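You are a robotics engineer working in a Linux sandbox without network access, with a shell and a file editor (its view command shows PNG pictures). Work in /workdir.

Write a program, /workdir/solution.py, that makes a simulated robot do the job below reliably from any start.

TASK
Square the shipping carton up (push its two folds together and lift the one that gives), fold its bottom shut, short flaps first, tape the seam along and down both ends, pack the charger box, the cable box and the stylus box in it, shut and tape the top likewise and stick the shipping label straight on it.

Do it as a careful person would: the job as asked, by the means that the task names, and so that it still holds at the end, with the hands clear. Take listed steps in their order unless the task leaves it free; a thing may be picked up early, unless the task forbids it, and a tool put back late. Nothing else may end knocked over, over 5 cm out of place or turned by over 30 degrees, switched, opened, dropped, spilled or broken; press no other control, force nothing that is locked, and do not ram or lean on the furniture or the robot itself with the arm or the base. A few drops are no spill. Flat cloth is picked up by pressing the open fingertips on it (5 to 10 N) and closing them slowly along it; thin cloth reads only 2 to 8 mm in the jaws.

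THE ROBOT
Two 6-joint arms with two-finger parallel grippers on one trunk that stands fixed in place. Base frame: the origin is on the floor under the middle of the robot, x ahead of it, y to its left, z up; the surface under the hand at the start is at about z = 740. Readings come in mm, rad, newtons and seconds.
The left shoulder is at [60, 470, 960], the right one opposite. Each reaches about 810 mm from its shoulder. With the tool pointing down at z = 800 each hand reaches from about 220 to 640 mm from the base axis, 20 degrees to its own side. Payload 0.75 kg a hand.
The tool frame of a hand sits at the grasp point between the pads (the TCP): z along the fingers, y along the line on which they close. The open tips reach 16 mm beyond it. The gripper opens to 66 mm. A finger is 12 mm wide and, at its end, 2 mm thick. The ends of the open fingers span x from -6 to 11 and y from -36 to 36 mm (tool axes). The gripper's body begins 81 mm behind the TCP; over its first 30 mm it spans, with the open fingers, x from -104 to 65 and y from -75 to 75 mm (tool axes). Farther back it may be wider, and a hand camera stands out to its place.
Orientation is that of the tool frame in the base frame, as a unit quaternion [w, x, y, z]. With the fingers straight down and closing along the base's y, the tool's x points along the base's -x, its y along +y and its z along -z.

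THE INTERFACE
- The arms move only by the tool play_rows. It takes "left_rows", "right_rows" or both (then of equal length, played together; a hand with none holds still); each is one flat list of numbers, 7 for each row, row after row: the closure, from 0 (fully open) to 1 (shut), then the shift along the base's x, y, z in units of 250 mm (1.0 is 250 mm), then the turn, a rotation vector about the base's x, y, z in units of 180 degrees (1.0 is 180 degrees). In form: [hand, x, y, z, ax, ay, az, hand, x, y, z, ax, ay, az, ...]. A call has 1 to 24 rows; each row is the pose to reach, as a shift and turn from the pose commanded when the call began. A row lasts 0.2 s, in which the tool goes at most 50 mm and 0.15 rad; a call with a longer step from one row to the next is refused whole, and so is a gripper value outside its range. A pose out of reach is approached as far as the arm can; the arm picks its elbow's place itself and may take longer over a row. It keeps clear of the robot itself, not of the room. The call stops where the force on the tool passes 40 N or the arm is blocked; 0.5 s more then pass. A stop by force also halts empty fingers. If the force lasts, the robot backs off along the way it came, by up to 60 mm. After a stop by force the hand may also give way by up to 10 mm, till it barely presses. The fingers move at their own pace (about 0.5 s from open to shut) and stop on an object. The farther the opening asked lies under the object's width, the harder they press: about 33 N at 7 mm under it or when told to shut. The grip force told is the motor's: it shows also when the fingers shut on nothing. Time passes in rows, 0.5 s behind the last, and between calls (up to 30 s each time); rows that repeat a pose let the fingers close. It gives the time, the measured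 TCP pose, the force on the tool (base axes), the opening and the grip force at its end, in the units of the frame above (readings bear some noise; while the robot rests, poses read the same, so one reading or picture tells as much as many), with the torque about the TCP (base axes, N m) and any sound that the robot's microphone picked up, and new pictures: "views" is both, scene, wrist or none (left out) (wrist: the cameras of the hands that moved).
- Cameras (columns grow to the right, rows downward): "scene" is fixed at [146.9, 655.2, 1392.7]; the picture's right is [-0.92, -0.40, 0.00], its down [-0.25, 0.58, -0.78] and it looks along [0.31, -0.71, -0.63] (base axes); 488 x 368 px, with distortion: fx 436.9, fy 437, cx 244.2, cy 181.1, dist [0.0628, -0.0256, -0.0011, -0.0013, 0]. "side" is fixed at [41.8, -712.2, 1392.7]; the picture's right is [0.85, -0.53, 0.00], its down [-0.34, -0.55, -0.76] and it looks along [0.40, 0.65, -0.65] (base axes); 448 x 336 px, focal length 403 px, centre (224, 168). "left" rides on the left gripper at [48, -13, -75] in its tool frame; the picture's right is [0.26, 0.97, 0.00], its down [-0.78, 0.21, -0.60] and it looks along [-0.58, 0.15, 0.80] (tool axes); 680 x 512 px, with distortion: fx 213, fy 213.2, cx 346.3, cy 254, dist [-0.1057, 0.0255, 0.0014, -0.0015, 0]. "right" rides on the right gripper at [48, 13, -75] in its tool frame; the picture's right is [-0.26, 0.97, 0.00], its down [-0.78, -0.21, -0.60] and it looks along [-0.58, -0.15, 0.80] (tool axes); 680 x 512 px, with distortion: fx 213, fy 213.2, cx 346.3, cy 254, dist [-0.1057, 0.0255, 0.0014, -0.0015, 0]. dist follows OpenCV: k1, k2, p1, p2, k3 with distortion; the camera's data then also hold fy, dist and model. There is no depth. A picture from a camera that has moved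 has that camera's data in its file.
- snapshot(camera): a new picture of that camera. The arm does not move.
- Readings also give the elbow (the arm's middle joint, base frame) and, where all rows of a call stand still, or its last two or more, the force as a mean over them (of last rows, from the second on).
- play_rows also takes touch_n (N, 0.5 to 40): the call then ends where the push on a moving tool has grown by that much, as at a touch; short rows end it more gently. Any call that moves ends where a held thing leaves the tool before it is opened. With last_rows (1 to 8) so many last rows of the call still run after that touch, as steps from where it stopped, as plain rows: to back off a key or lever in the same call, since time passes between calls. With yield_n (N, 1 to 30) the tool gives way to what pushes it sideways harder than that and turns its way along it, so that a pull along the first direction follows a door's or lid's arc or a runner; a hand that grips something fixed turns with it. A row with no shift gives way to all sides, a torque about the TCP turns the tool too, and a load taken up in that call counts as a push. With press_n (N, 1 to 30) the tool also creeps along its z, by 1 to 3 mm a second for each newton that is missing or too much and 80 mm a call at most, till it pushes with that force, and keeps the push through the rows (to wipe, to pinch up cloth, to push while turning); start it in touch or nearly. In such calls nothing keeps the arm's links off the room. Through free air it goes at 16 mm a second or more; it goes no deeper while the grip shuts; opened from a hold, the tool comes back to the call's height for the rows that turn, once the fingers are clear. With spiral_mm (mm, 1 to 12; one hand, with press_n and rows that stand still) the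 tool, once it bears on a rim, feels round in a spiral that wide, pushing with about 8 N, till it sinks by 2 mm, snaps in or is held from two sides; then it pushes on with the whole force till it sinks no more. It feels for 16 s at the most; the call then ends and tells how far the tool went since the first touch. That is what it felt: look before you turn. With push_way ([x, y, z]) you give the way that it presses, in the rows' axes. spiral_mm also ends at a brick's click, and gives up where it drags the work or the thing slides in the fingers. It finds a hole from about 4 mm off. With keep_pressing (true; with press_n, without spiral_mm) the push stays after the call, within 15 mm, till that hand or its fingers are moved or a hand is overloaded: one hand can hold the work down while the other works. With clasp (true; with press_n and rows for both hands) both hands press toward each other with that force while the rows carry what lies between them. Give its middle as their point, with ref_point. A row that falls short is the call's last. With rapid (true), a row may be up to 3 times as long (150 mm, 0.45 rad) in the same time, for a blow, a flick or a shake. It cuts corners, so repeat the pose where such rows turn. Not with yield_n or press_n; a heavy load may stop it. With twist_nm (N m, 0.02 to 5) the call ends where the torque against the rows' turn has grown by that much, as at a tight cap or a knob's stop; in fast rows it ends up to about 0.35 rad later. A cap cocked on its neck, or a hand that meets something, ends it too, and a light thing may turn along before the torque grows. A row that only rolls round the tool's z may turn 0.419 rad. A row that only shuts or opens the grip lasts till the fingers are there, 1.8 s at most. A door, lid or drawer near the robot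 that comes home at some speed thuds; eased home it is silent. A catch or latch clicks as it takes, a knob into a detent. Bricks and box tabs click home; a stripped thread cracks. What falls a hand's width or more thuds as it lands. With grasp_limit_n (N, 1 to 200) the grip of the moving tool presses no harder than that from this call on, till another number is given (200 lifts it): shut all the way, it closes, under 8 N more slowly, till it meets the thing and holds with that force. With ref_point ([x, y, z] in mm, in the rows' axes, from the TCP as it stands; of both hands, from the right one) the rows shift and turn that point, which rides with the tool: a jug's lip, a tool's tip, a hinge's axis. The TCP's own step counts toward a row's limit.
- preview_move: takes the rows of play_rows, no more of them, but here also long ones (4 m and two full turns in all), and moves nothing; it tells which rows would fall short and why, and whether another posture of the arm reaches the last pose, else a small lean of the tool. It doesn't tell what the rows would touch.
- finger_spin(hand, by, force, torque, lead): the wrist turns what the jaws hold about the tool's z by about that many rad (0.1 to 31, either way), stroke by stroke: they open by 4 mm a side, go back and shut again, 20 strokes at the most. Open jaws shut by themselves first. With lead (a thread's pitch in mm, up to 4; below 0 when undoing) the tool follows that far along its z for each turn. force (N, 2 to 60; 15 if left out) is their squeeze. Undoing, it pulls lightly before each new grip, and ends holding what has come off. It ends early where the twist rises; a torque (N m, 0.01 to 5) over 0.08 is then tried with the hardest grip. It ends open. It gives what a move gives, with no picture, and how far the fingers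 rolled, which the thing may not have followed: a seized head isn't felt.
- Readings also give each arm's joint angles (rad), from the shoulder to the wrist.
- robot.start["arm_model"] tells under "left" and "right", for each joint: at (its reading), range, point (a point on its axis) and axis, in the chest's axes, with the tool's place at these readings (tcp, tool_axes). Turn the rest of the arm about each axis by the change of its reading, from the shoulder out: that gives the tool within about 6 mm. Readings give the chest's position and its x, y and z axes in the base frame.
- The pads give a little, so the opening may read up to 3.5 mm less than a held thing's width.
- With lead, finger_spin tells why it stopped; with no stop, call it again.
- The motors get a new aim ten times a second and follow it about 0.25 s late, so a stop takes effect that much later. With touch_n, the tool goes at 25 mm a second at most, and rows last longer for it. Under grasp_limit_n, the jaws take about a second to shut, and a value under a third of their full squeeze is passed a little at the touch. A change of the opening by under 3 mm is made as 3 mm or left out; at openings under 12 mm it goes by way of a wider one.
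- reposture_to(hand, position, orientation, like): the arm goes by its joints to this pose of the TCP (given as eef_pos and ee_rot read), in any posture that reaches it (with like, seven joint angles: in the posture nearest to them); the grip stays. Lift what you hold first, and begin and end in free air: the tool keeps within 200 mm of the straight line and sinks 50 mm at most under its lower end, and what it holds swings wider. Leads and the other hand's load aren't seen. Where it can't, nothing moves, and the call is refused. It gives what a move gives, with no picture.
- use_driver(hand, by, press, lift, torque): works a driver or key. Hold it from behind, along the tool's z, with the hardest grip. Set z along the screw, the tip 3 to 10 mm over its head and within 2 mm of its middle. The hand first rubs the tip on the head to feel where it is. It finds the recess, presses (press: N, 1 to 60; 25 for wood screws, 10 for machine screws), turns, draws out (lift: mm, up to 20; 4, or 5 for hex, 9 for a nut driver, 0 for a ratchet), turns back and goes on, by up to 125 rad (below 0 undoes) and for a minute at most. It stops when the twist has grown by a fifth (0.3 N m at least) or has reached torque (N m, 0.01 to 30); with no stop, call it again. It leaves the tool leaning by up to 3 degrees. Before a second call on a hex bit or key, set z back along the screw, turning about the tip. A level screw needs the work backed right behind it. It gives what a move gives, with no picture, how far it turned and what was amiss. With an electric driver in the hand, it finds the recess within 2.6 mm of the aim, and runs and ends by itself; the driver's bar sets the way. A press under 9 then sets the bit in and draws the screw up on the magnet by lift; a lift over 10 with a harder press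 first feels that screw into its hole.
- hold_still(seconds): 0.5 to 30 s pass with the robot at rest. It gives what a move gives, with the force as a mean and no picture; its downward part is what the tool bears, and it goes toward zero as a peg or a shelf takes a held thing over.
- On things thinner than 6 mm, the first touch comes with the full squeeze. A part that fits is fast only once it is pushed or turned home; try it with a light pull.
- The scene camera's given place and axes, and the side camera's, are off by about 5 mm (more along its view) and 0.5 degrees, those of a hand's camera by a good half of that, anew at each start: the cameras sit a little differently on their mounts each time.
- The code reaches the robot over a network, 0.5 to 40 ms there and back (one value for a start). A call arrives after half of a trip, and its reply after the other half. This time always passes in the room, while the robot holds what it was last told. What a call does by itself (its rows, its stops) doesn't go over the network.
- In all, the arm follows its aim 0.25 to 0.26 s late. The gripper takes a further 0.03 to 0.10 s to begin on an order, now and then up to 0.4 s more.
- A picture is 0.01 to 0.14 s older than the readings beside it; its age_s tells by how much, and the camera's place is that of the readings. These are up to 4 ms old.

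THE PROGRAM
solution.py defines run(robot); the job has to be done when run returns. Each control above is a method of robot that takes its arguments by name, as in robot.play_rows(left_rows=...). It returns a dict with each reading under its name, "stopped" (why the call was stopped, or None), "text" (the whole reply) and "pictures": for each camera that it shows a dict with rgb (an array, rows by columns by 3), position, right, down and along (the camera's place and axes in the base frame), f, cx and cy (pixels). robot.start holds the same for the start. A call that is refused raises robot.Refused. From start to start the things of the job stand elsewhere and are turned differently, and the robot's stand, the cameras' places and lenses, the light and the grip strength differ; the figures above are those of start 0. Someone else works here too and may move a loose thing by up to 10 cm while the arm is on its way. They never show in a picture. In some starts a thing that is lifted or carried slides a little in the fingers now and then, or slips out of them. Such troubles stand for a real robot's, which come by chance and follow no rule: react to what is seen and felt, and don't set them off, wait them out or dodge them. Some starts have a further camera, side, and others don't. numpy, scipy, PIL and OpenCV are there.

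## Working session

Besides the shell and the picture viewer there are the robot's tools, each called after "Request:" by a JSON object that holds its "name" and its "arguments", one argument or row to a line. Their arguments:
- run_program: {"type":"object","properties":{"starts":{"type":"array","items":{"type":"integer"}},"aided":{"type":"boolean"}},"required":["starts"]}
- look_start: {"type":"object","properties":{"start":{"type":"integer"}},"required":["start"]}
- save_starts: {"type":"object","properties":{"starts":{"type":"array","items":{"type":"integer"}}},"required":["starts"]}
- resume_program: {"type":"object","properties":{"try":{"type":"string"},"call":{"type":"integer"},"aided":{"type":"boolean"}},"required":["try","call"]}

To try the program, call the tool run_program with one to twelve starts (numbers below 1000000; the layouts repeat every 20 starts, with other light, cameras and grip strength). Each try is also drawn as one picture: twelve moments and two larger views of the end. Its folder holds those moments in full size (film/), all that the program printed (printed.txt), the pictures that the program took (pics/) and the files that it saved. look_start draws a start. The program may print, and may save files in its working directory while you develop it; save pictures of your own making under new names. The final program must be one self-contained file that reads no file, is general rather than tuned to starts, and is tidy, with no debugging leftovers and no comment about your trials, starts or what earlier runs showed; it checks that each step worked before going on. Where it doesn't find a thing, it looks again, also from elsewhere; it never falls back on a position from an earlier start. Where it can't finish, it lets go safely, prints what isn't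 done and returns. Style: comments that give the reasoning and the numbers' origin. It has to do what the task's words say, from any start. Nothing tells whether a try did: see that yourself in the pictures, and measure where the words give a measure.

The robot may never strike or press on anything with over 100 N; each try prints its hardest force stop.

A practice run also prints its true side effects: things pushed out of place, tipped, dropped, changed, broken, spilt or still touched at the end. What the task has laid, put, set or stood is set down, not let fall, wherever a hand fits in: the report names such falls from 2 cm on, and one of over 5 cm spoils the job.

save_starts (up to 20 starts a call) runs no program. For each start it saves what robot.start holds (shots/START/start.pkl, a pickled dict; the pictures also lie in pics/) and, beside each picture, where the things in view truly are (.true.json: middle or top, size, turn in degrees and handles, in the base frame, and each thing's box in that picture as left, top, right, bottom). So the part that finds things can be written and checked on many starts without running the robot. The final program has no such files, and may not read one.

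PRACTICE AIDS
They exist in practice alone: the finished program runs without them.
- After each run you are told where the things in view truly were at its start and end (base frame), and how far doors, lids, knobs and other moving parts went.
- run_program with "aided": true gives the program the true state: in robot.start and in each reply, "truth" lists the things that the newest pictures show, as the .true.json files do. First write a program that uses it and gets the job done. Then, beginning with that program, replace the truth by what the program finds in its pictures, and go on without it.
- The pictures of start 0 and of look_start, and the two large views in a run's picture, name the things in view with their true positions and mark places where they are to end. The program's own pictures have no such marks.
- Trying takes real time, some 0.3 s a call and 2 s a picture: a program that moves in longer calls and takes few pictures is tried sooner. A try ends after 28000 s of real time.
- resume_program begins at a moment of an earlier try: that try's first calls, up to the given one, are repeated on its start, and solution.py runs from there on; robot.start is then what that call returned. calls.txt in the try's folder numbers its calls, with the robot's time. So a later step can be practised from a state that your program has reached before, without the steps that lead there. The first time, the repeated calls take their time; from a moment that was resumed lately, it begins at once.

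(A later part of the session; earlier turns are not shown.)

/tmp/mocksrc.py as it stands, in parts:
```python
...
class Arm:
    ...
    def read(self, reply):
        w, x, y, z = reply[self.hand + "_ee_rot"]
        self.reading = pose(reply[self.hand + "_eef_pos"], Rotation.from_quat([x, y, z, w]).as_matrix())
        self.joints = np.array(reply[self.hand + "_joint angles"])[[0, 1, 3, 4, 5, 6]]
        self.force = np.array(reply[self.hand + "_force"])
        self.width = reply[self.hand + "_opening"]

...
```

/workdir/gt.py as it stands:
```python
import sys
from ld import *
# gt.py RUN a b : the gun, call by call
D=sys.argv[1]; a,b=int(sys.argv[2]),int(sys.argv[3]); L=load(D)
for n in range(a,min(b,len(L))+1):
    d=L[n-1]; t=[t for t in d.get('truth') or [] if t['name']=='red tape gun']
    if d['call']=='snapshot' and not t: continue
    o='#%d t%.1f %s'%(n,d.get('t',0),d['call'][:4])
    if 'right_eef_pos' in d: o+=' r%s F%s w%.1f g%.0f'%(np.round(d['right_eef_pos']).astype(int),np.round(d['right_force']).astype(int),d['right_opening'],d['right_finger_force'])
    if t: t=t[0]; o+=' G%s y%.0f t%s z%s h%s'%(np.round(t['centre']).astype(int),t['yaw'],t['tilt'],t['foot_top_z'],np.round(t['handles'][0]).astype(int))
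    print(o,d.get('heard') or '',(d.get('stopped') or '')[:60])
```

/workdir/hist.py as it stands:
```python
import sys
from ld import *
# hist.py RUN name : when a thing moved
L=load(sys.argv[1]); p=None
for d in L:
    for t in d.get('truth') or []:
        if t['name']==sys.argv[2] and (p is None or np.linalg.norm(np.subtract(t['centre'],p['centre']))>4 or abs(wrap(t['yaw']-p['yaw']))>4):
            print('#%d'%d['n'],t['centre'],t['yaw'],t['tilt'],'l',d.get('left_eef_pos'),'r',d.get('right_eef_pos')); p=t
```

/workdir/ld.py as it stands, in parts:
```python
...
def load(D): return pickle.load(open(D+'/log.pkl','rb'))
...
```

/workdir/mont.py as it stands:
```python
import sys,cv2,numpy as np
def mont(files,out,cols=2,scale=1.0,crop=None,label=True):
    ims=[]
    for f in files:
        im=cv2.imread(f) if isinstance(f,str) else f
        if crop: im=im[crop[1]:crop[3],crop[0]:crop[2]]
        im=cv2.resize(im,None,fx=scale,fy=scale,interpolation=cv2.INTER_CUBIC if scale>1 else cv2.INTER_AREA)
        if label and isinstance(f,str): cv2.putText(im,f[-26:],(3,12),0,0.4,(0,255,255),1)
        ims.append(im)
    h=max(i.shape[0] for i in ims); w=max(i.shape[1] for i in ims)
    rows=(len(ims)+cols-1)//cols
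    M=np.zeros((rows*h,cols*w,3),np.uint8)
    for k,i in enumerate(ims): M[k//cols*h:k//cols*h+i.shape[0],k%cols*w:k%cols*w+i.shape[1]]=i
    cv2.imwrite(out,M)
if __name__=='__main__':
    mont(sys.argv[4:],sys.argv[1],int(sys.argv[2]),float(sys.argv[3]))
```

```bash
cd /workdir && python3 hist.py runs/091_start27 'red tape gun' | awk -F'#' '$2+0>985' | head -12 | cut -c1-130; sed -n 1,38p src/60_boxes.py; cat > /tmp/f.py <<'E'
import sys,re; sys.path.insert(0,'/workdir')
from ld import *
for D in sorted(glob.glob('/workdir/runs/09[01]*')):
    L=load(D); T=open(D+'/out.txt').read(); o=[]
    for i,d in enumerate(L):
        t=[t for t in d.get('truth') or [] if t['name']=='shipping carton']
        if t and 15<t[0]['tilt']<75 and 'right_force' in d and d['right_opening']<20: o.append('#%d t%d F%s w%.0f'%(i+1,t[0]['tilt'],np.round(d['right_force']).astype(int),d['right_opening']))
    print(D[14:],*o)
E
python3 /tmp/f.py
```

```text
#988 [588.0, -453.0, 768.0] -84.0 174 l [266.3, -139.9, 892.2] r [375.5, -503.9, 1102.5]
#995 [592.0, -451.0, 767.0] -85.0 175 l [263.6, -138.2, 845.0] r [491.0, -296.0, 839.7]
#1001 [596.0, -450.0, 767.0] -86.0 175 l [375.3, -109.9, 898.1] r [304.2, -324.8, 890.9]
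#1008 [600.0, -448.0, 767.0] -86.0 175 l [242.8, -7.7, 1071.9] r [383.9, -467.6, 1067.4]
#1015 [604.0, -446.0, 767.0] -87.0 175 l [239.9, -166.0, 839.0] r [514.1, -267.7, 837.4]
#1019 [608.0, -445.0, 768.0] -87.0 174 l [238.9, -7.3, 1068.8] r [351.5, -361.2, 888.6]
#1026 [612.0, -443.0, 767.0] -88.0 174 l [223.3, 26.4, 1104.9] r [374.6, -502.5, 1103.6]
#1036 [618.0, -440.0, 768.0] -89.0 174 l [309.3, 379.8, 1113.7] r [424.7, -324.8, 1104.3]
#1056 [626.0, -437.0, 767.0] -92.0 175 l [370.1, 35.4, 1075.5] r [373.2, -472.7, 1067.2]
#1075 [630.0, -435.0, 767.0] -93.0 174 l None r None
#1092 [634.0, -434.0, 767.0] -94.0 174 l [364.9, 65.2, 1107.8] r [365.1, -508.8, 1102.6]


# ------------------------------------------------------------------ the boxes

CONTACT = (2, 0, 12)        # the fingers toe in, so they hold at this point of the tool frame
GENTLE, FIRM = 12, 200      # grip limits in N: for the light boxes, and none


def grasp_on(box, tilt, side):
    """The tool in the box's frame: from above across its width, the tips 13 mm down its sides."""
    return shift(0, 0, box.size[2] / 2 - 9) @ turn(EY, tilt) @ aim((0, 0, 0), -EZ, side * EY) @ pose(-vec(*CONTACT))


def holds_at(job, hand, box, frames, height=70, askew=((0, 0),)):
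    """For each grasp how well the hand can take the box, or leave it, at one of these frames: {(tilt, side):
    (merit, joint angles above it, the frame, the opening)}. Jaws that close askew turn the box their way."""
    rig, found = job.rig, {}
    for tilt, side, frame, (yaw, lean) in itertools.product((0, 10, -10, 20, -20, 30, -30, 45, -45), (1, -1), frames, askew):
        frame, opening = frame @ turn(EZ, yaw) @ turn(EX, lean), min(box.size[1] + 16 + abs(yaw), 66)
        tool = frame @ grasp_on(box, tilt, side)
        merit, q, room = rig.rate(hand, [moved(tool, height * EZ), tool], (box.name, "arm"), opening - 9 * (height > 70), 9)
        merit -= 0.05 * abs(tilt) + 0.5 * abs(yaw)
        if room > -3 and merit > found.get((tilt, side), (-np.inf,))[0]:
            found[tilt, side] = merit, q, frame, opening
    return found


def pickups(job, hand, box):
    return holds_at(job, hand, box, [box.frame]) or holds_at(
        job, hand, box, [box.frame], askew=((0, 12), (0, -12), (25, 0), (-25, 0), (25, 8), (-25, 8), (25, -8), (-25, -8)))


def free_spots(job, box, keep_out, near):
    """Places on the table with room for the box and the fingers, those nearest to a point first."""
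    blocks = job.rig.blocks((box.name, "table")) + keep_out
    length, width, height = box.size
    balls = np.outer(np.linspace(width - length, length - width, 5) / 2, EX)
    spots = [flat_pose(x, y, yaw, TABLE + height / 2) for x in range(220, 600, 20) for y in range(-160, 440, 20)
090_start10
090_start15 #174 t55 F[-9 -4 13] w5
090_start2
090_start4
090_start5
090_start7 #195 t55 F[-10  -3  14] w5
091_start25 #577 t34 F[-8  0  6] w2 #602 t43 F[-11 -14  24] w16
091_start27 #595 t33 F[-9  0  6] w2
091_start28 #155 t59 F[-8 -5 12] w6 #156 t69 F[18  6 22] w6 #442 t34 F[-8  0  4] w3 #464 t48 F[ -9 -13  20] w18
091_start31
091_start33 #474 t37 F[-8  0  5] w3 #475 t17 F[-7 -3 13] w4 #476 t17 F[-7 -3 14] w4 #477 t16 F[-4 -2 12] w4
```

```bash
cd /workdir && python3 hist.py runs/091_start27 'red tape gun' | awk -F'#' '$2+0>905 && $2+0<990' | cut -c1-45 | paste - - - | cut -c1-150; python3 gt.py runs/091_start27 955 958 | cut -c1-150;  awk '/#957 TROUBLE/,/#1000/' runs/091_start27/out.txt | grep -v "carton share" | cut -c1-130 | head -8
```

```text
#914 [525.0, -671.0, 972.0] -7.0 54 l [311.3,	#915 [423.0, -504.0, 980.0] 0.0 51 l [311.1, 	#916 [394.0, -503.0, 965.0] 0.0 73 l [311.0, 
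#918 [385.0, -503.0, 963.0] -1.0 79 l [310.9,	#932 [388.0, -244.0, 1024.0] 103.0 91 l [376.	#933 [387.0, -243.0, 1011.0] 103.0 91 l [376.
#935 [387.0, -245.0, 1016.0] 103.0 91 l [376.	#939 [390.0, -238.0, 997.0] 100.0 90 l [376.1	#940 [401.0, -292.0, 1006.0] 95.0 89 l [376.1
#942 [403.0, -302.0, 1005.0] 94.0 89 l [376.1	#943 [428.0, -479.0, 924.0] 101.0 90 l [376.0	#944 [430.0, -484.0, 917.0] 101.0 90 l [376.0
#945 [429.0, -478.0, 910.0] 101.0 90 l [376.0	#947 [429.0, -480.0, 915.0] 101.0 90 l [376.0	#951 [429.0, -462.0, 912.0] 99.0 90 l [376.0,
#952 [428.0, -461.0, 867.0] 99.0 90 l [376.0,	#953 [437.0, -517.0, 929.0] 101.0 91 l [376.0	#954 [428.0, -450.0, 1045.0] 100.0 90 l [375.
#957 [575.0, -458.0, 767.0] -83.0 176 l [312.	#963 [579.0, -456.0, 767.0] -83.0 176 l [379.	#972 [583.0, -456.0, 768.0] -84.0 174 l None 
#988 [588.0, -453.0, 768.0] -84.0 174 l [266.		
#955 t1641.3 play r[ 436 -495 1133] F[  3  -1 -11] w22.4 g33 G[ 428 -450 1046] y100 t90 z[881.0, 1211.0] h[ 435 -492 1131]  
#956 t1645.9 play r[ 436 -494 1134] F[ 4 -3 -7] w22.4 g33 G[ 429 -450 1048] y99 t90 z[883.0, 1212.0] h[ 435 -492 1132]  
#957 t1649.0 play r[ 430 -569 1061] F[ 1 -4  3] w0.0 g26 G[ 575 -458  767] y-83 t176 z[728.0, 807.0] h[ 581 -364  761] thud stopped in row 11 (right h
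#958 t0.0 snap G[ 576 -458  767] y-83 t176 z[727.0, 808.0] h[ 582 -364  761]  
#957 TROUBLE Failed('a move was stopped (stopped in row 11 (right hand): the held thing left the tool; the commanded pose is now t
#957  l[ 313  386 1111] e[-1  0  0] F[-2  2 -4] w66 r[ 429 -565 1060] e[ 0  0 -1] F[ 1 -4  3] w0 C [ 305 -231  792] y100 t90 wall 
#973 sight_carton [ 383. -217.  792.] y11 err [   2    2    0    0    0 -179] skew -1 (-1) [90 90 90 90] ([90 91 90 91])
#985 sight_carton [ 383. -217.  792.] y11 err [   2    2    0    0    0 -179] skew -1 (-1) [90 90 90 90] ([90 91 90 91])
   gaps [ 45  55  65  75  85  95 105 115 125 135 145]
   approach left 0 of 4 gap 28 [ 1.3  0.8  1.1 -0.4  0.8  0.9]
   approach right 1 of 4 gap 80 [ 0.3  0.5  1.4  0.1  1.3 -0.5]
  #999 SLID shipping carton [305.0, -231.0, 792.0] 100.0 -> [358.0, -149.0, 792.0] 17.0 since 998
```

```bash
cd /workdir && wc -l src/*.py && cat src/45_carton.py && cat src/58_sight.py
```

```text
   170 src/10_geom.py
   332 src/20_motion.py
   212 src/30_view.py
   135 src/40_calibrate.py
    77 src/45_carton.py
   203 src/50_see.py
    72 src/55_see_carton.py
    31 src/56_see_held.py
   138 src/58_sight.py
   146 src/60_boxes.py
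   432 src/70_form.py
   253 src/80_tape.py
    74 src/85_label.py
   187 src/90_run.py
  2462 total


# ----------------------------------------------------------------- the carton
# Its frame: origin in its middle, y along the seams toward its left end, z toward the flaps that
# are worked on. The sizes are measured on the flat carton; the walls are hinged at their inner faces.

LONG, WIDE, BOARD, FLAP = 220.0, 150.0, 3.5, 76.0
FAR, LEFT, NEAR, RIGHT = range(4)
RIM = (50.5, 47.0, 50.5, 47.0)          # the flaps' creases, from the middle
STANDING = RIM[FAR] + FLAP               # the middle's height while it stands on its open flaps
SPAN = (LONG, WIDE, LONG, WIDE)
UPPER_FLAPS, LOWER_FLAPS = 0, 1


class Carton:
    def __init__(self, frame, skew=0.0):
        self.frame = frame
        self.skew = skew                 # degrees by which the end walls stand off square
        self.flaps = np.zeros((2, 4))    # degrees by which each flap is folded in
        self.taped = False               # tape holds the upper flaps shut

    @property
    def stands(self):
        return self.frame[2, 2] > 0.7

    @property
    def turned(self):
        """It has been turned over: its shut bottom is the lower end."""
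        return self.flaps[LOWER_FLAPS].min() > 80

    def moved_to(self, frame, skew=None):
        other = Carton(frame, self.skew if skew is None else skew)
        other.flaps, other.taped = self.flaps.copy(), self.taped
        return other

    def wall(self, side):
        """A wall's frame: origin in the middle of the board, x outward, z as the carton's."""
        s = np.radians(self.skew)
        place = (shift(0, LONG / 2, 0) @ turn(EZ, 90 + self.skew) if side % 2
                 else shift(WIDE / 2 * np.cos(s), WIDE / 2 * np.sin(s), 0))
        return self.frame @ turn(EZ, 180 * (side // 2)) @ place @ shift(BOARD / 2, 0, 0)

    def flap(self, side, end=UPPER_FLAPS, angle=None):
        """A flap's frame: origin in the middle of its crease, x out of its outer face, z toward its edge."""
        angle = self.flaps[end, side] if angle is None else angle
        return self.wall(side) @ turn(EX, 180 * end) @ shift(0, 0, RIM[side]) @ turn(EY, -angle)

    def panels(self):
        """Middle and size of each wall and flap."""
        return [(self.wall(k), (BOARD, SPAN[k], 2 * RIM[k])) for k in range(4)] + [
            (self.flap(k, end) @ shift(0, 0, FLAP / 2), (BOARD, SPAN[k] - 6, FLAP)) for end in (0, 1) for k in range(4)]

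    def blocks(self):
        return [block(*panel) for panel in self.panels()]

    def changed(self, x=0, y=0, yaw=0, skew=0, *flaps):
        """A copy that is shifted on the table, turned about its middle, sheared, and has its upper flaps folded on."""
        other = self.moved_to(nudged(self.frame, vec(x, y, 0, 0, 0, np.radians(yaw))), self.skew + skew)
        if not self.stands:
            other.frame[2, 3] = TABLE + BOARD + WIDE / 2 * np.cos(np.radians(other.skew))
        other.flaps[UPPER_FLAPS, :len(flaps)] += np.multiply(flaps, not self.taped)
        return other

    def flap_edges(self, side, end=UPPER_FLAPS, angle=None):
        """A flap's three free edges; the long one in two halves."""
        half = SPAN[side] / 2 - 3
        corners = at(self.flap(side, end, angle), [(1, -half, 0), (1, -half, FLAP), (1, 0, FLAP), (1, half, FLAP), (1, half, 0)])
        return list(zip(corners, corners[1:]))

    def edges(self):
        """The walls' corners and creases, and the flaps' edges."""
        edges = []
        for side in range(4):
            half, rim = SPAN[side] / 2 + BOARD / 2, RIM[side]
            corners = at(self.wall(side), [(0, -half, rim), (0, half, rim), (0, half, -rim), (0, -half, -rim)])
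            edges += list(zip(corners, corners[1:])) + self.flap_edges(side) + self.flap_edges(side, LOWER_FLAPS)
        return edges


# ------------------------------------------------------------------- looking

def survey_views(rig, attempt=0):
    """Views of the whole table; each further attempt takes them from other places."""
    views = []
    for hand, spots in (("right", ((330, -270, 80), (620, -250, 55), (420, -590, 80))),
                        ("left", ((300, 40, 88), (520, 40, 65), (380, 300, 85)))):
        park(rig, HANDS[hand == "left"])
        for x, y, dip in spots:
            target = vec(x + (0, 40, -40)[attempt], y + (0, 90, -90)[attempt], TABLE)
            gaze(rig, hand, target, (0, 20 * SIDE[hand]), (dip,), 340 if dip > 60 else 420, (0, 180))
            views.append(look(rig, hand))
    park(rig, "left")
    return views + [look(rig, name) for name in rig.fixed]


def seek(job, name, spot, views=None):
    """Look over the table, again and again, till spot finds its thing in the views."""
    if not (views and spot(views)) and not any(spot(survey_views(job.rig, attempt)) for attempt in range(3)):
        raise Failed("the %s is not found" % name)


def table_top(job):
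    return job.front, job.front + 600, -900, job.left_edge - 15


def survey(job):
    rig = job.rig
    # Till the things are found, the arms keep above the low ones and away from the leaflet at the back.
    rig.things["unknown"] = [block(shift(400, 0, TABLE), (1000, 2000, 180)), block(shift(780, -200, TABLE), (500, 1200, 540))]
    flat, views = calibrate(rig)
    job.lay_flat(flat)
    views += survey_views(rig)
    shade(job, views)
    find_table(job, views)
    seek(job, "leaflet", lambda v: spot_leaflet(job, v), views)
    seek(job, "label", lambda v: spot_label(job, v, table_top(job)), views)
    seek(job, "tape gun", lambda v: spot_gun(job, v, table_top(job)), views)
    job.gun_place = job.gun
    for box in job.boxes.values():
        seek(job, box.name, lambda v: spot_box(job, v, table_top(job), box, [box.size]), views)
    del rig.things["unknown"]


def sight_box(job, hand, box):
    """Is the box still under this hand? If so, its place is known more exactly."""
    return spot_box(job, [look(job.rig, hand)], around(box.frame, 110), box, [box.size])


def find_box(job, box):
    """A box that has fallen may lie on any face, and also in the carton."""
    if job.carton and job.carton.turned and shows_inside(job, box):
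        return job.put_inside(box)
    length, width, height = BOXES[box.name]
    sizes = [(length, width, height), (length, height, width)] + [(width, height, length)] * (length < 100)
    seek(job, box.name, lambda views: spot_box(job, views, table_top(job), box, sizes))


def sight_flat(job):
    rig = job.rig
    park(rig, "left")
    for reach, dip in ((130, 80), (250, 70), (250, 88)):
        gaze(rig, "right", job.flat[:3, 3], (0, 20), (dip,), 330, (0, 180))
        views = look_round(rig)
        shade(job, views, "carton")
        region = around(job.flat, reach)
        flat = find_flat(views[1], region[:2], region[2:], yaw_of(job.flat) + vec(-45, 46))
        flat, share = fit_lying(views, CARD, flat, lambda eye: flat_outline()[:10], (10, 6, 3))
        print('   flat share %.2f' % share)
        if share > 0.5:
            return job.lay_flat(flat)
    raise Failed("the flat carton is not found")


def carton_views(job, hands, distance=350):
    """Views from all cameras; these hands first turn theirs to the carton."""
    middle = at(job.carton.frame, (0, 0, 25))
    for hand in hands:
        gaze(job.rig, hand, middle, np.array((65, 80)) * SIDE[hand], (45,), distance)
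    views = look_round(job.rig)
    shade(job, views, "carton", "flaps", "worked flaps")
    return views


def sight_carton(job, hands=HANDS):
    """A true fit explains 60 to 85 % of the visible edges, one that is a centimetre off about half."""
    for distance, least in ((350, 0.58), (400, 0.45)):
        views = carton_views(job, hands, distance)
        carton, share = measure_carton(views, job.carton, False)
        if share < 0.68:
            carton, share = surest([(carton, share)] + [measure_carton(views, guess, True) for guess in [job.carton] + job.doubts])
        print('   carton share %.2f' % share)
        if share > least:
            job.doubts = []
            job.set_carton(carton)
            return views
    raise Failed("the carton is not found")


def shows_inside(job, box):
    """Does the box's colour show in the carton, on a third of its narrow side at least?"""
    gaze(job.rig, "right", job.carton.frame[:3, 3], (0, 30), (80, 88), 230, (0, 180, 90, -90))
    view = look(job.rig, "right")
    x, y = np.meshgrid(np.arange(-70, 71, CELL), np.arange(-105, 106, CELL))
    points = at(job.carton.frame, np.dstack([x, y, np.full(x.shape, 30 - RIM[LEFT])]))
    pixels = view.project(points)
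    area = CELL ** 2 * (view.sees(pixels) & (view.like(BOX_COLOURS[box.name], pixels) > 0.5)).sum()
    print('   inside', box.name, area)
    return area > BOXES[box.name][0] * BOXES[box.name][2] / 3


def sight_gun(job):
    if not spot_gun(job, [look(job.rig, "right")], around(job.gun, 200)):
        seek(job, "tape gun", lambda views: spot_gun(job, views, table_top(job)))


def sight_hold(job):
    view, tool = look(job.rig, "right"), job.rig.arms["right"].tool
    view.free[:] = 1
    gun, share = fit_hold(view, tool @ job.hold)
    print('   hold share %.2f' % share)
    if share < 0.4:
        raise Failed("the tape gun is not in the hand")
    set_hold(job, inv(tool) @ gun)


def sight_label(job, move=True):
    if move:
        gaze(job.rig, "left", job.label[:3, 3], (-20, -50), (65,), 170, (0, 180, 90, -90))
    if not spot_label(job, [look(job.rig, "left")], around(job.label, 170)):
        seek(job, "label", lambda views: spot_label(job, views, table_top(job)))


def sight_held_label(job):
    gaze(job.rig, "right", at(job.carton.frame, (LABEL_PLACE, -20, TOP + 70)), (90,), (60, 70), 170, (0, 180))
    look_round(job.rig)
```

```bash
cd /workdir && cat src/55_see_carton.py && cat src/30_view.py && cat ld.py && cat sv.py
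```

```text
# ------------------------------------------------------ seeing the carton
# Card differs little from the wood, so the carton is found by its edges alone.

def exposed(view, points, blocks):
    """Which points on the carton's edges its own panels do not hide."""
    sight = points - view.camera[:3, 3]
    return first_hit(view.camera[:3, 3], sight, blocks) > np.linalg.norm(sight, axis=1) - 6


def search_place(views, carton, reach, turns, step):
    """The carton shifted and turned to where its edges find most support."""
    spots = np.dstack(np.meshgrid(*[np.arange(-reach, reach + 1, step)] * 2, 0)[:3]).reshape(-1, 1, 3)
    best = (-np.inf, None)
    for yaw in turns:
        turned = carton.changed(yaw=yaw)
        points, tangents = edge_points(turned.edges(), 4)
        scores = 0
        for view in views:
            shown = exposed(view, points, turned.blocks())
            scores = scores + view.support(spots + points[shown], tangents[shown]).sum(1)
        best = max(best, (scores.max(), turned.changed(*spots[scores.argmax(), 0, :2])), key=lambda b: b[0])
    return best[1]


def search_flaps(views, carton):
    """Set each upper flap to the angle with most support; one that no camera sees stays as it is thought to be."""
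    for side in (FAR, NEAR, LEFT, RIGHT):
        if side % 2 and carton.flaps[UPPER_FLAPS, [FAR, NEAR]].min() > 35:
            break
        angles = np.arange(-80, 111 if side % 2 else 91, 2.5)
        points, tangents = edge_points([edge for a in angles for edge in carton.flap_edges(side, angle=a)], 6)
        # The other flaps' angles are in doubt too, so only the long ones count as hiding the short ones.
        blocks = carton.blocks()[:4] + (carton.blocks()[4:8:2] if side % 2 else [])
        scores = sum(view.support(points, tangents) * exposed(view, points, blocks) for view in views)
        scores = scores.reshape(len(angles), -1).sum(1) - np.minimum(np.abs(angles - carton.flaps[UPPER_FLAPS, side]) / 10, 3)
        carton.flaps[UPPER_FLAPS, side] = angles[scores.argmax()]


def fit_carton(views, carton, reaches):
    @functools.cache
    def model(d):
        changed = carton.changed(*d)
        return edge_points(changed.edges(), 7), changed.blocks()

    def outline(d, view):
        (points, tangents), blocks = model(tuple(d))
        return points, tangents, exposed(view, points, blocks)

    d, share = fit_edges(views, [view.tones for view in views], outline, np.zeros(8), (8, 8, 5, 6, 8, 8, 8, 8), reaches, False)
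    return carton.changed(*d), share


def measure_carton(views, guess, wide):
    """The carton as the views show it, from a guess at it; and the share of its edges that were found."""
    reach, turns = (120, range(-44, 45, 4)) if wide else (36, range(-12, 13, 3))
    carton = search_place(views, guess, reach, turns, 6)
    for reaches in ((6, 4), (4, 3)):
        if not carton.taped:
            search_flaps(views, carton)
        carton, share = fit_carton(views, carton, reaches)
    return carton, share


def tape_gaps(job, views):
    """Where no view shows tape: mm along the seam from its middle, going on down the end walls."""
    along = np.arange(-165, 166, 10)
    points = at(job.carton.frame, np.c_[0 * along, np.clip(along, -END - 2, END + 2), TOP + 1 - np.maximum(np.abs(along) - END, 0)])
    taped = [view.sees(pixels, points) & exposed(view, points, job.carton.blocks()) & (view.like("orange", pixels) > 0.5)
             for view in views for pixels in [view.project(points)]]
    return along[~np.any(taped, 0)]


# ------------------------------------------------------------------- pictures

# Lightness, blueness and greenness, measured in the cameras' pictures: of the wood, and counted from that
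# the middle and the spread of the other colours.
WOOD = vec(4.55, -0.53, 0)
COLOURS = {name: np.float32(numbers) for name, numbers in {
    "brown": ((0.05, 0, 0.02), (0.3, 0.13, 0.06)), "white": ((0.8, 0.48, 0), (0.22, 0.16, 0.07)),
    "black": ((-0.4, 0.52, 0), (0.35, 0.17, 0.07)), "blue": ((0.1, 1.3, 0), (0.4, 0.28, 0.12)),
    "red": ((-0.1, -0.45, -0.36), (0.35, 0.22, 0.12)), "orange": ((0, -0.5, 0.1), (0.35, 0.17, 0.09))}.items()}


class View:
    """A picture with its camera's lens and pose (x right, y down, z along)."""

    def __init__(self, picture):
        self.rgb = np.asarray(picture["rgb"], np.float32)
        self.prepare()
        self.focal = vec(picture["f"], picture.get("fy", picture["f"]))
        self.centre = vec(picture["cx"], picture["cy"])
        self.dist = np.asarray(picture.get("dist", np.zeros(5)), float)
        u, _, v = np.linalg.svd(np.column_stack([picture["right"], picture["down"], picture["along"]]))
        self.camera = pose(picture["position"], u @ v)
        self.free = np.ones(self.rgb.shape[:2], np.uint8)

    def prepare(self):
        # Differences of logarithms depend neither on the brightness nor on the colour cast.
        self.log = np.log(cv2.GaussianBlur(self.rgb, (0, 0), 0.8) + 6)
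        height, width = self.rgb.shape[:2]
        self.coarse = np.dstack(np.meshgrid(np.arange(1.5, width, 4), np.arange(1.5, height, 4)))
        self.depth = np.full(self.coarse.shape[:2], 1e4, np.float32)

    def tones(self):
        """Lightness, blueness and greenness of each pixel, counted from those of the table's wood."""
        tones = self.log @ np.float32([[1 / 3, -1, -0.5], [1 / 3, 0, 1], [1 / 3, 1, -0.5]])
        x, y, _ = self.on_plane(self.coarse, TABLE).T
        some = self.sample(tones, self.coarse).reshape(-1, 3)
        wood = (np.abs(some[:, 1:] - WOOD[1:]) < (0.22, 0.1)).all(1) & (np.hypot(x - 450, y + 200) < 600)
        return tones - np.float32(np.median(some[wood], 0) if wood.sum() > 200 else WOOD)

    def likeness(self):
        """For each colour how much each pixel looks like it, from 0 to 255."""
        odds = {name: np.exp(-0.5 * (((self.tones - middle) / spread) ** 2 @ np.ones(3, np.float32)).clip(0, 60))
                for name, (middle, spread) in COLOURS.items()}
        total = sum(odds.values()) + 1e-4
        return {name: np.uint8(255 * odds[name] / total) for name in odds}

    def grain(self):
        """How clearly an edge runs through each pixel, and which way: cosine and sine of twice its normal's angle."""
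        gx, gy = (cv2.Sobel(self.tones[..., :2], cv2.CV_32F, *d) / 8 for d in ((1, 0), (0, 1)))
        strength = (gx * gx + gy * gy).sum(2) + 0.025 ** 2
        return cv2.GaussianBlur(np.dstack([(gx * gx - gy * gy).sum(2) / strength, 2 * (gx * gy).sum(2) / strength]), (0, 0), 1.5)

    def support(self, points, tangents):
        """How much the picture speaks for an edge at each point, or against it; 0 where it is not seen."""
        pixels, normals = self.across(points, tangents)
        (c, s), (x, y) = np.moveaxis(self.sample(self.grain, pixels), -1, 0), np.moveaxis(normals, -1, 0)
        return (c * (x * x - y * y) + s * 2 * x * y - 0.25) * self.sees(pixels, points)

    def like(self, colour, pixels):
        return self.sample(self.likeness[colour], pixels) / 255

    def project(self, points, camera=None):
        """Pixels of points; far off the picture for those behind the lens or outside its field."""
        camera = self.camera if camera is None else camera
        c = (points - camera[:3, 3]) @ camera[:3, :3]
        depth = np.maximum(c[..., 2], 1.0)
        x, y = c[..., 0] / depth, c[..., 1] / depth
        r2 = x * x + y * y
        k1, k2, p1, p2 = self.dist[:4]
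        scale = 1 + k1 * r2 + k2 * r2 * r2
        pixels = np.stack([x * scale + 2 * p1 * x * y + p2 * (r2 + 2 * x * x),
                           y * scale + p1 * (r2 + 2 * y * y) + 2 * p2 * x * y], -1) * self.focal + self.centre
        pixels[(c[..., 2] <= 1) | (r2 > (6 if k2 > 0 else 1))] = -1000
        return pixels

    def rays(self, pixels):
        """Directions in the base frame that the pixels look along."""
        lens = np.array([[self.focal[0], 0, self.centre[0]], [0, self.focal[1], self.centre[1]], [0, 0, 1]])
        plain = cv2.undistortPointsIter(np.asarray(pixels, float).reshape(-1, 1, 2), lens, self.dist, None, None,
                                        (cv2.TERM_CRITERIA_COUNT, 30, 0))[:, 0]
        return np.c_[plain, np.ones(len(plain))] @ self.camera[:3, :3].T

    def on_plane(self, pixels, height):
        rays = self.rays(pixels)
        eye = self.camera[:3, 3]
        return eye + rays * ((height - eye[2]) / np.minimum(rays[:, 2], -1e-3))[:, None]

    def sample(self, image, pixels, border=0):
        flat = np.asarray(pixels, np.float32).reshape(-1, 2)
        padded = np.r_[flat, np.zeros((-len(flat) % 1024, 2), np.float32)].reshape(-1, 1024, 2)
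        out = cv2.remap(image, padded, None, cv2.INTER_LINEAR, borderValue=border)
        return out.reshape((-1,) + image.shape[2:])[:len(flat)].reshape(pixels.shape[:-1] + image.shape[2:])

    def sees(self, pixels, points=None):
        """Which pixels show neither arm; and, given their points, nothing else in front of these."""
        free = self.sample(self.free * 255, pixels) == 255
        if points is None:
            return free
        return free & (self.sample(self.depth, (pixels - 1.5) / 4, 1e4) > np.linalg.norm(points - self.camera[:3, 3], axis=-1))

    def hide(self, balls):
        """Mark what lies behind these balls as not seen."""
        height, width = self.free.shape
        hidden = behind(self.camera[:3, 3], self.rays(self.coarse), balls).reshape(self.depth.shape)
        self.free[np.kron(hidden, np.ones((4, 4)))[:height, :width] > 0] = 0

    def shade(self, blocks):
        """Note how far the sight goes before it meets one of these blocks."""
        depth = first_hit(self.camera[:3, 3], self.rays(self.coarse), blocks)
        self.depth = cv2.erode(depth.reshape(self.depth.shape).astype(np.float32), np.ones((3, 3)))

    def across(self, points, tangents, camera=None):
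        """Pixels of points on edges, and the edges' normals there: outward where a face lies to the left."""
        pixels = self.project(points, camera)
        along = self.project(points + tangents, camera) - pixels
        along /= np.linalg.norm(along, axis=-1, keepdims=True) + 1e-9
        return pixels, np.stack([-along[..., 1], along[..., 0]], -1)

    def edges(self, image, points, tangents, reach, camera=None, signed=True, least=0.05):
        """The strongest step of the image within reach (pixels) across each edge point."""
        pixels, normals = self.across(points, tangents, camera)
        s = np.arange(-reach - 1.5, reach + 1.6, 0.5)
        grid = pixels[:, None] + normals[:, None] * s[:, None]
        sideways = normals[:, None, ::-1] * (1.5, -1.5)
        profile = sum(self.sample(image, grid + k * sideways) for k in (-1, 0, 1)) / 3
        step, s = profile[:, :-4] - profile[:, 4:], s[2:-2]
        step = step if signed else np.linalg.norm(step.reshape(step.shape[:2] + (-1,)), axis=2)
        peaks = (step[:, 1:-1] >= step[:, :-2]) & (step[:, 1:-1] > step[:, 2:])
        # Very strong steps count little more than clear ones, so that the nearer of two wins.
        k = 1 + np.argmax((np.minimum(step, 0.3 + 0.2 * step) * np.exp(-0.5 * (s / reach) ** 2))[:, 1:-1] * peaks, 1)
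        a, b, c = (step[np.arange(len(k)), k + d] for d in (-1, 0, 1))
        found = s[k] + 0.5 * np.clip((a - c) / (2 * (a - 2 * b + c) - 1e-9), -0.5, 0.5)
        seen = self.sees(grid, points[:, None]).all(1)
        return pixels + normals * found[:, None], normals, seen & (b > least) & (b >= np.maximum(a, c)), seen


def behind(eye, rays, balls):
    """Which rays from the eye meet one of the balls (those round the eye itself apart)."""
    centres = balls[:, :3] - eye
    distance = np.linalg.norm(centres, axis=1)
    cos = np.sqrt(1 - np.minimum(balls[:, 3] / distance, 1) ** 2)
    outside = distance > balls[:, 3] + 5
    rays = rays / np.linalg.norm(rays, axis=1, keepdims=True)
    return (rays @ (centres / distance[:, None]).T > cos)[:, outside].any(1)


def first_hit(eye, rays, blocks):
    """How far each ray goes from the eye till it meets a block."""
    rays, depth = rays / np.linalg.norm(rays, axis=1, keepdims=True), np.full(len(rays), 1e4)
    for frame, half in blocks:
        faces = (np.array([-half, half]) - at(frame, eye))[:, None] / (rays @ frame[:3, :3].T + 1e-12)
        enter, leave = faces.min(0).max(1), faces.max(0).min(1)
        depth = np.where((0 < enter) & (enter < leave), np.minimum(depth, enter), depth)
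    return depth


def edge_points(segments, count):
    """Points spread over the segments, and the segments' directions at them."""
    segments = np.asarray(segments, float)
    s = np.linspace(0.07, 0.93, count)[:, None]
    points = segments[:, None, 0] * (1 - s) + segments[:, None, 1] * s
    along = segments[:, 1] - segments[:, 0]
    return points.reshape(-1, 3), np.repeat(along / np.linalg.norm(along, axis=1, keepdims=True), count, 0)


def placed_camera(view, arm, error=None):
    """The true pose of a hand's camera when it took the view."""
    error = arm.error if error is None else error
    told = inv(forward(arm.hand, view.joints)) @ view.told
    return arm.true(view.joints, error) @ nudged(told, error[9:])


def look(rig, name):
    view = View(rig.robot.snapshot(camera=name)["pictures"][name])
    view.name, view.told = name, view.camera
    if name in HANDS:
        view.joints = rig.arms[name].joints
        view.camera = placed_camera(view, rig.arms[name])
    else:
        view.camera = rig.fixed[name]
    view.hide(np.vstack([a.balls(a.joints, a.width) for a in rig.arms.values()]))
    return view


def look_round(rig):
    return [look(rig, name) for name in (*HANDS, *rig.fixed)]


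def gaze(rig, hand, target, headings, dips, distance, rolls=(90, -90)):
    """Point the hand so that the target shows between its camera's edge and its fingers."""
    runs = [[tipped(target, *way, (40, 0, distance))] for way in itertools.product(headings, dips, rolls)]
    _, q, room = rig.best(hand, runs, enough=40)
    if room > 15:
        rig.travel(hand, q)


def viewpoints(rig, hand, target, distances, tilts, count=400):
    """Joint angles, found by chance, at which the hand points at the target from free air."""
    arm, random, found = rig.arms[hand], np.random.default_rng(1), []
    for _ in range(count):
        z = (turn(EZ, random.uniform(0, 360)) @ turn(EX, random.uniform(*tilts)))[:3, :3] @ -EZ
        tool = aim(target - z * random.uniform(*distances), z, random.normal(size=3))
        for flip in (False, True):
            q = arm.solve(tool, flip)
            if slack(q) > 0.2 and abs(q[3]) < 1.5 and abs(q[5]) < 2.2 and abs(q[4]) > 0.25 and rig.room(hand, q) > 30:
                found.append(q)
    return found
import glob,pickle,json,os
for f in sorted(glob.glob("/workdir/src/*.py")): exec(compile(open(f).read(),f,"exec"))
from mont import mont
np.set_printoptions(precision=2,suppress=True,linewidth=200)
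def last(k=1): return sorted(glob.glob('runs/*'))[-k]
def rpose(r,h):
    w,x,y,z=r[h+'_ee_rot']; return pose(r[h+'_eef_pos'],Rotation.from_quat([x,y,z,w]).as_matrix())
def q6(r,h): return np.array(r[h+'_joint angles'])[[0,1,3,4,5,6]]
def things(s):
    T={}
    for f in glob.glob(f'shots/{s}/pics/*.true.json'):
        for t in json.load(open(f))['things']: T[t['name']]=t
    return T
def load(D): return pickle.load(open(D+'/log.pkl','rb'))
def plane(v,T,u0,u1,v0,v1,s=2,grid=20,gain=1.0):
    "picture of the plane z=0 of frame T; columns = T's x, rows = T's y"
    X,Y=np.meshgrid(np.arange(u0,u1,1/s),np.arange(v0,v1,1/s)); P=at(T,np.dstack([X,Y,0*X]))
    im=np.clip(v.sample(v.rgb,v.project(P))*gain,0,255).astype(np.uint8)[:,:,::-1].copy()
    if grid:
        for x in range(-1000,1000,grid):
            if u0<x<u1: im[::3,int((x-u0)*s)]=(0,255,255); cv2.putText(im,str(x),(int((x-u0)*s)+1,10),0,.33,(0,0,255),1)
            if v0<x<v1: im[int((x-v0)*s),::3]=(0,255,255); cv2.putText(im,str(x),(0,int((x-v0)*s)-1),0,.33,(0,0,255),1)
    return im
def views(f):
    out=[]
    for d in pickle.load(open(f,'rb')):
        v=View.__new__(View); vars(v).update(d); out.append(v)
    return out
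def bgr(v): return np.clip(v.rgb,0,255).astype(np.uint8)[:,:,::-1].copy()
exec(open('/workdir/exp/h.py').read().replace('precision=1','precision=1'))
class _R: pass
def replay(D,n):
    "Rig-like state at reply n of run D"
    L=load(D); R=_R(); R.truth={}; R.n=n
    for d in L[:n]:
        for t in d.get('truth') or []: R.truth[t['name']]=dict(t,n=d['n'])
        if 'left_eef_pos' in d: R.start=dict(d,pictures={})
    g=Rig(R); RIG[:]=[g]
    for h in HANDS: g.arms[h].error=L[n-1]['err'][h]
    return g
exec(open('/workdir/exp/go.py').read())
def offline(f):
    S=pickle.load(open(f,'rb')); R=_R(); R.truth=S['truth']; R.n=0; R.start=pickle.load(open('/workdir/shots/0/start.pkl','rb'))
    g=Rig(R); RIG[:]=[g]; g.things=S['things']
    for h in HANDS: vars(g.arms[h]).update(S['arms'][h])
    return restore(g,S)
def records(D,kind=None):
    out=[]
    with open(D+'/data.pkl','rb') as f:
        while True:
            try: r=pickle.load(f)
            except EOFError: return out
            if kind is None or r['kind']==kind: out.append(r)
def rviews(r):
    out=[]
    for d in r['views']:
        v=View.__new__(View); vars(v).update(d); v.rgb=cv2.imdecode(d['png'],1).astype(np.float32); v.free=cv2.imdecode(d['fpng'],0); v.prepare(); out.append(v)
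    return out
def rjob(r):
    R=_R(); R.truth=r['truth']; R.n=r['n']; R.start=pickle.load(open('/workdir/shots/0/start.pkl','rb'))
    g=Rig(R); RIG[:]=[g]; g.things=dict(r['things']); g.fixed=r['fixed']
    for h in HANDS: vars(g.arms[h]).update(r['arms'][h])
    return restore(g,r)
def survey_dir(s): return sorted(glob.glob('/workdir/runs/07[789]_start%d'%s))[-1]
def drift(D):
    "calibrated frame <- true frame"
    r=next(iter(records(D,'survey'))); t=r['truth']['shipping carton']; F=flat_pose(*t['centre'][:2],t['yaw'])@turn(EZ,90)@shift(0,-74,0)
    return r['job']['flat']@inv(F)
def overlay(v,segs,img=None,size=300,colour=(0,255,0),pad=12,n=12):
    "crop round the segments, with dots on them"
    P=edge_points(segs,n)[0]; px=v.project(P); ok=px[:,0]>-500
    if ok.sum()<3: return np.zeros((size,size,3),np.uint8)
    px=px[ok]; H,W=v.rgb.shape[:2]; lo=np.maximum(px.min(0),0); hi=np.minimum(px.max(0),(W,H)); c=(lo+hi)/2; r=max((hi-lo).max()/2+pad,10); k=size/2/r
    im=cv2.warpAffine(bgr(v) if img is None else img,np.array([[k,0,size/2-k*c[0]],[0,k,size/2-k*c[1]]]),(size,size),flags=cv2.INTER_LINEAR)
    for p in (px-c)*k+size/2: cv2.circle(im,(int(round(p[0])),int(round(p[1]))),1,colour,-1)
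    return im
def tile(ims,cols,f='v/a.png'):
    ims=list(ims)+[np.zeros_like(ims[0])]*(-len(ims)%cols); cv2.imwrite(f,np.vstack([np.hstack(ims[i:i+cols]) for i in range(0,len(ims),cols)]))
import sys
from ld import *
# sv.py RUN kind n [size] : the views of a record, cropped round the carton, with the fitted model
def show(D,kind,n,size=400,dots=True):
    r=min(records(D,kind),key=lambda r:abs(r['n']-n)); job=rjob(r); V=rviews(r)[-4:]; ims=[]
    for v in V:
        p=v.project(at(job.carton.frame,list(itertools.product((-110,110),(-150,150),(-60,90))))); lo=np.maximum(p.min(0),0).astype(int); hi=np.minimum(p.max(0),v.rgb.shape[1::-1]).astype(int)
        if (hi-lo).min()<20: continue
        im=bgr(v); im[v.free==0]=im[v.free==0]//2+np.uint8([60,0,0]); s=size/(hi-lo).max(); im=cv2.resize(im[lo[1]:hi[1],lo[0]:hi[0]],None,fx=s,fy=s,interpolation=cv2.INTER_CUBIC)
        if dots:
            P,_=edge_points(job.carton.edges(),7)
            for q in (v.project(P[exposed(v,P,job.carton.blocks())])-lo+.5)*s: cv2.circle(im,tuple(map(int,q)),1,(0,255,0),-1)
        o=np.zeros((size,size,3),np.uint8); o[:im.shape[0],:im.shape[1]]=im[:size,:size]; ims.append(o)
    return np.hstack(ims+[np.zeros((size,size,3),np.uint8)]*(4-len(ims)))
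if __name__=='__main__':
    a=sys.argv[1:]; cv2.imwrite('/tmp/a.png',np.vstack([show('runs/'+D,'sight_carton',int(n),360) for D,n in zip(a[::2],a[1::2])]))
```

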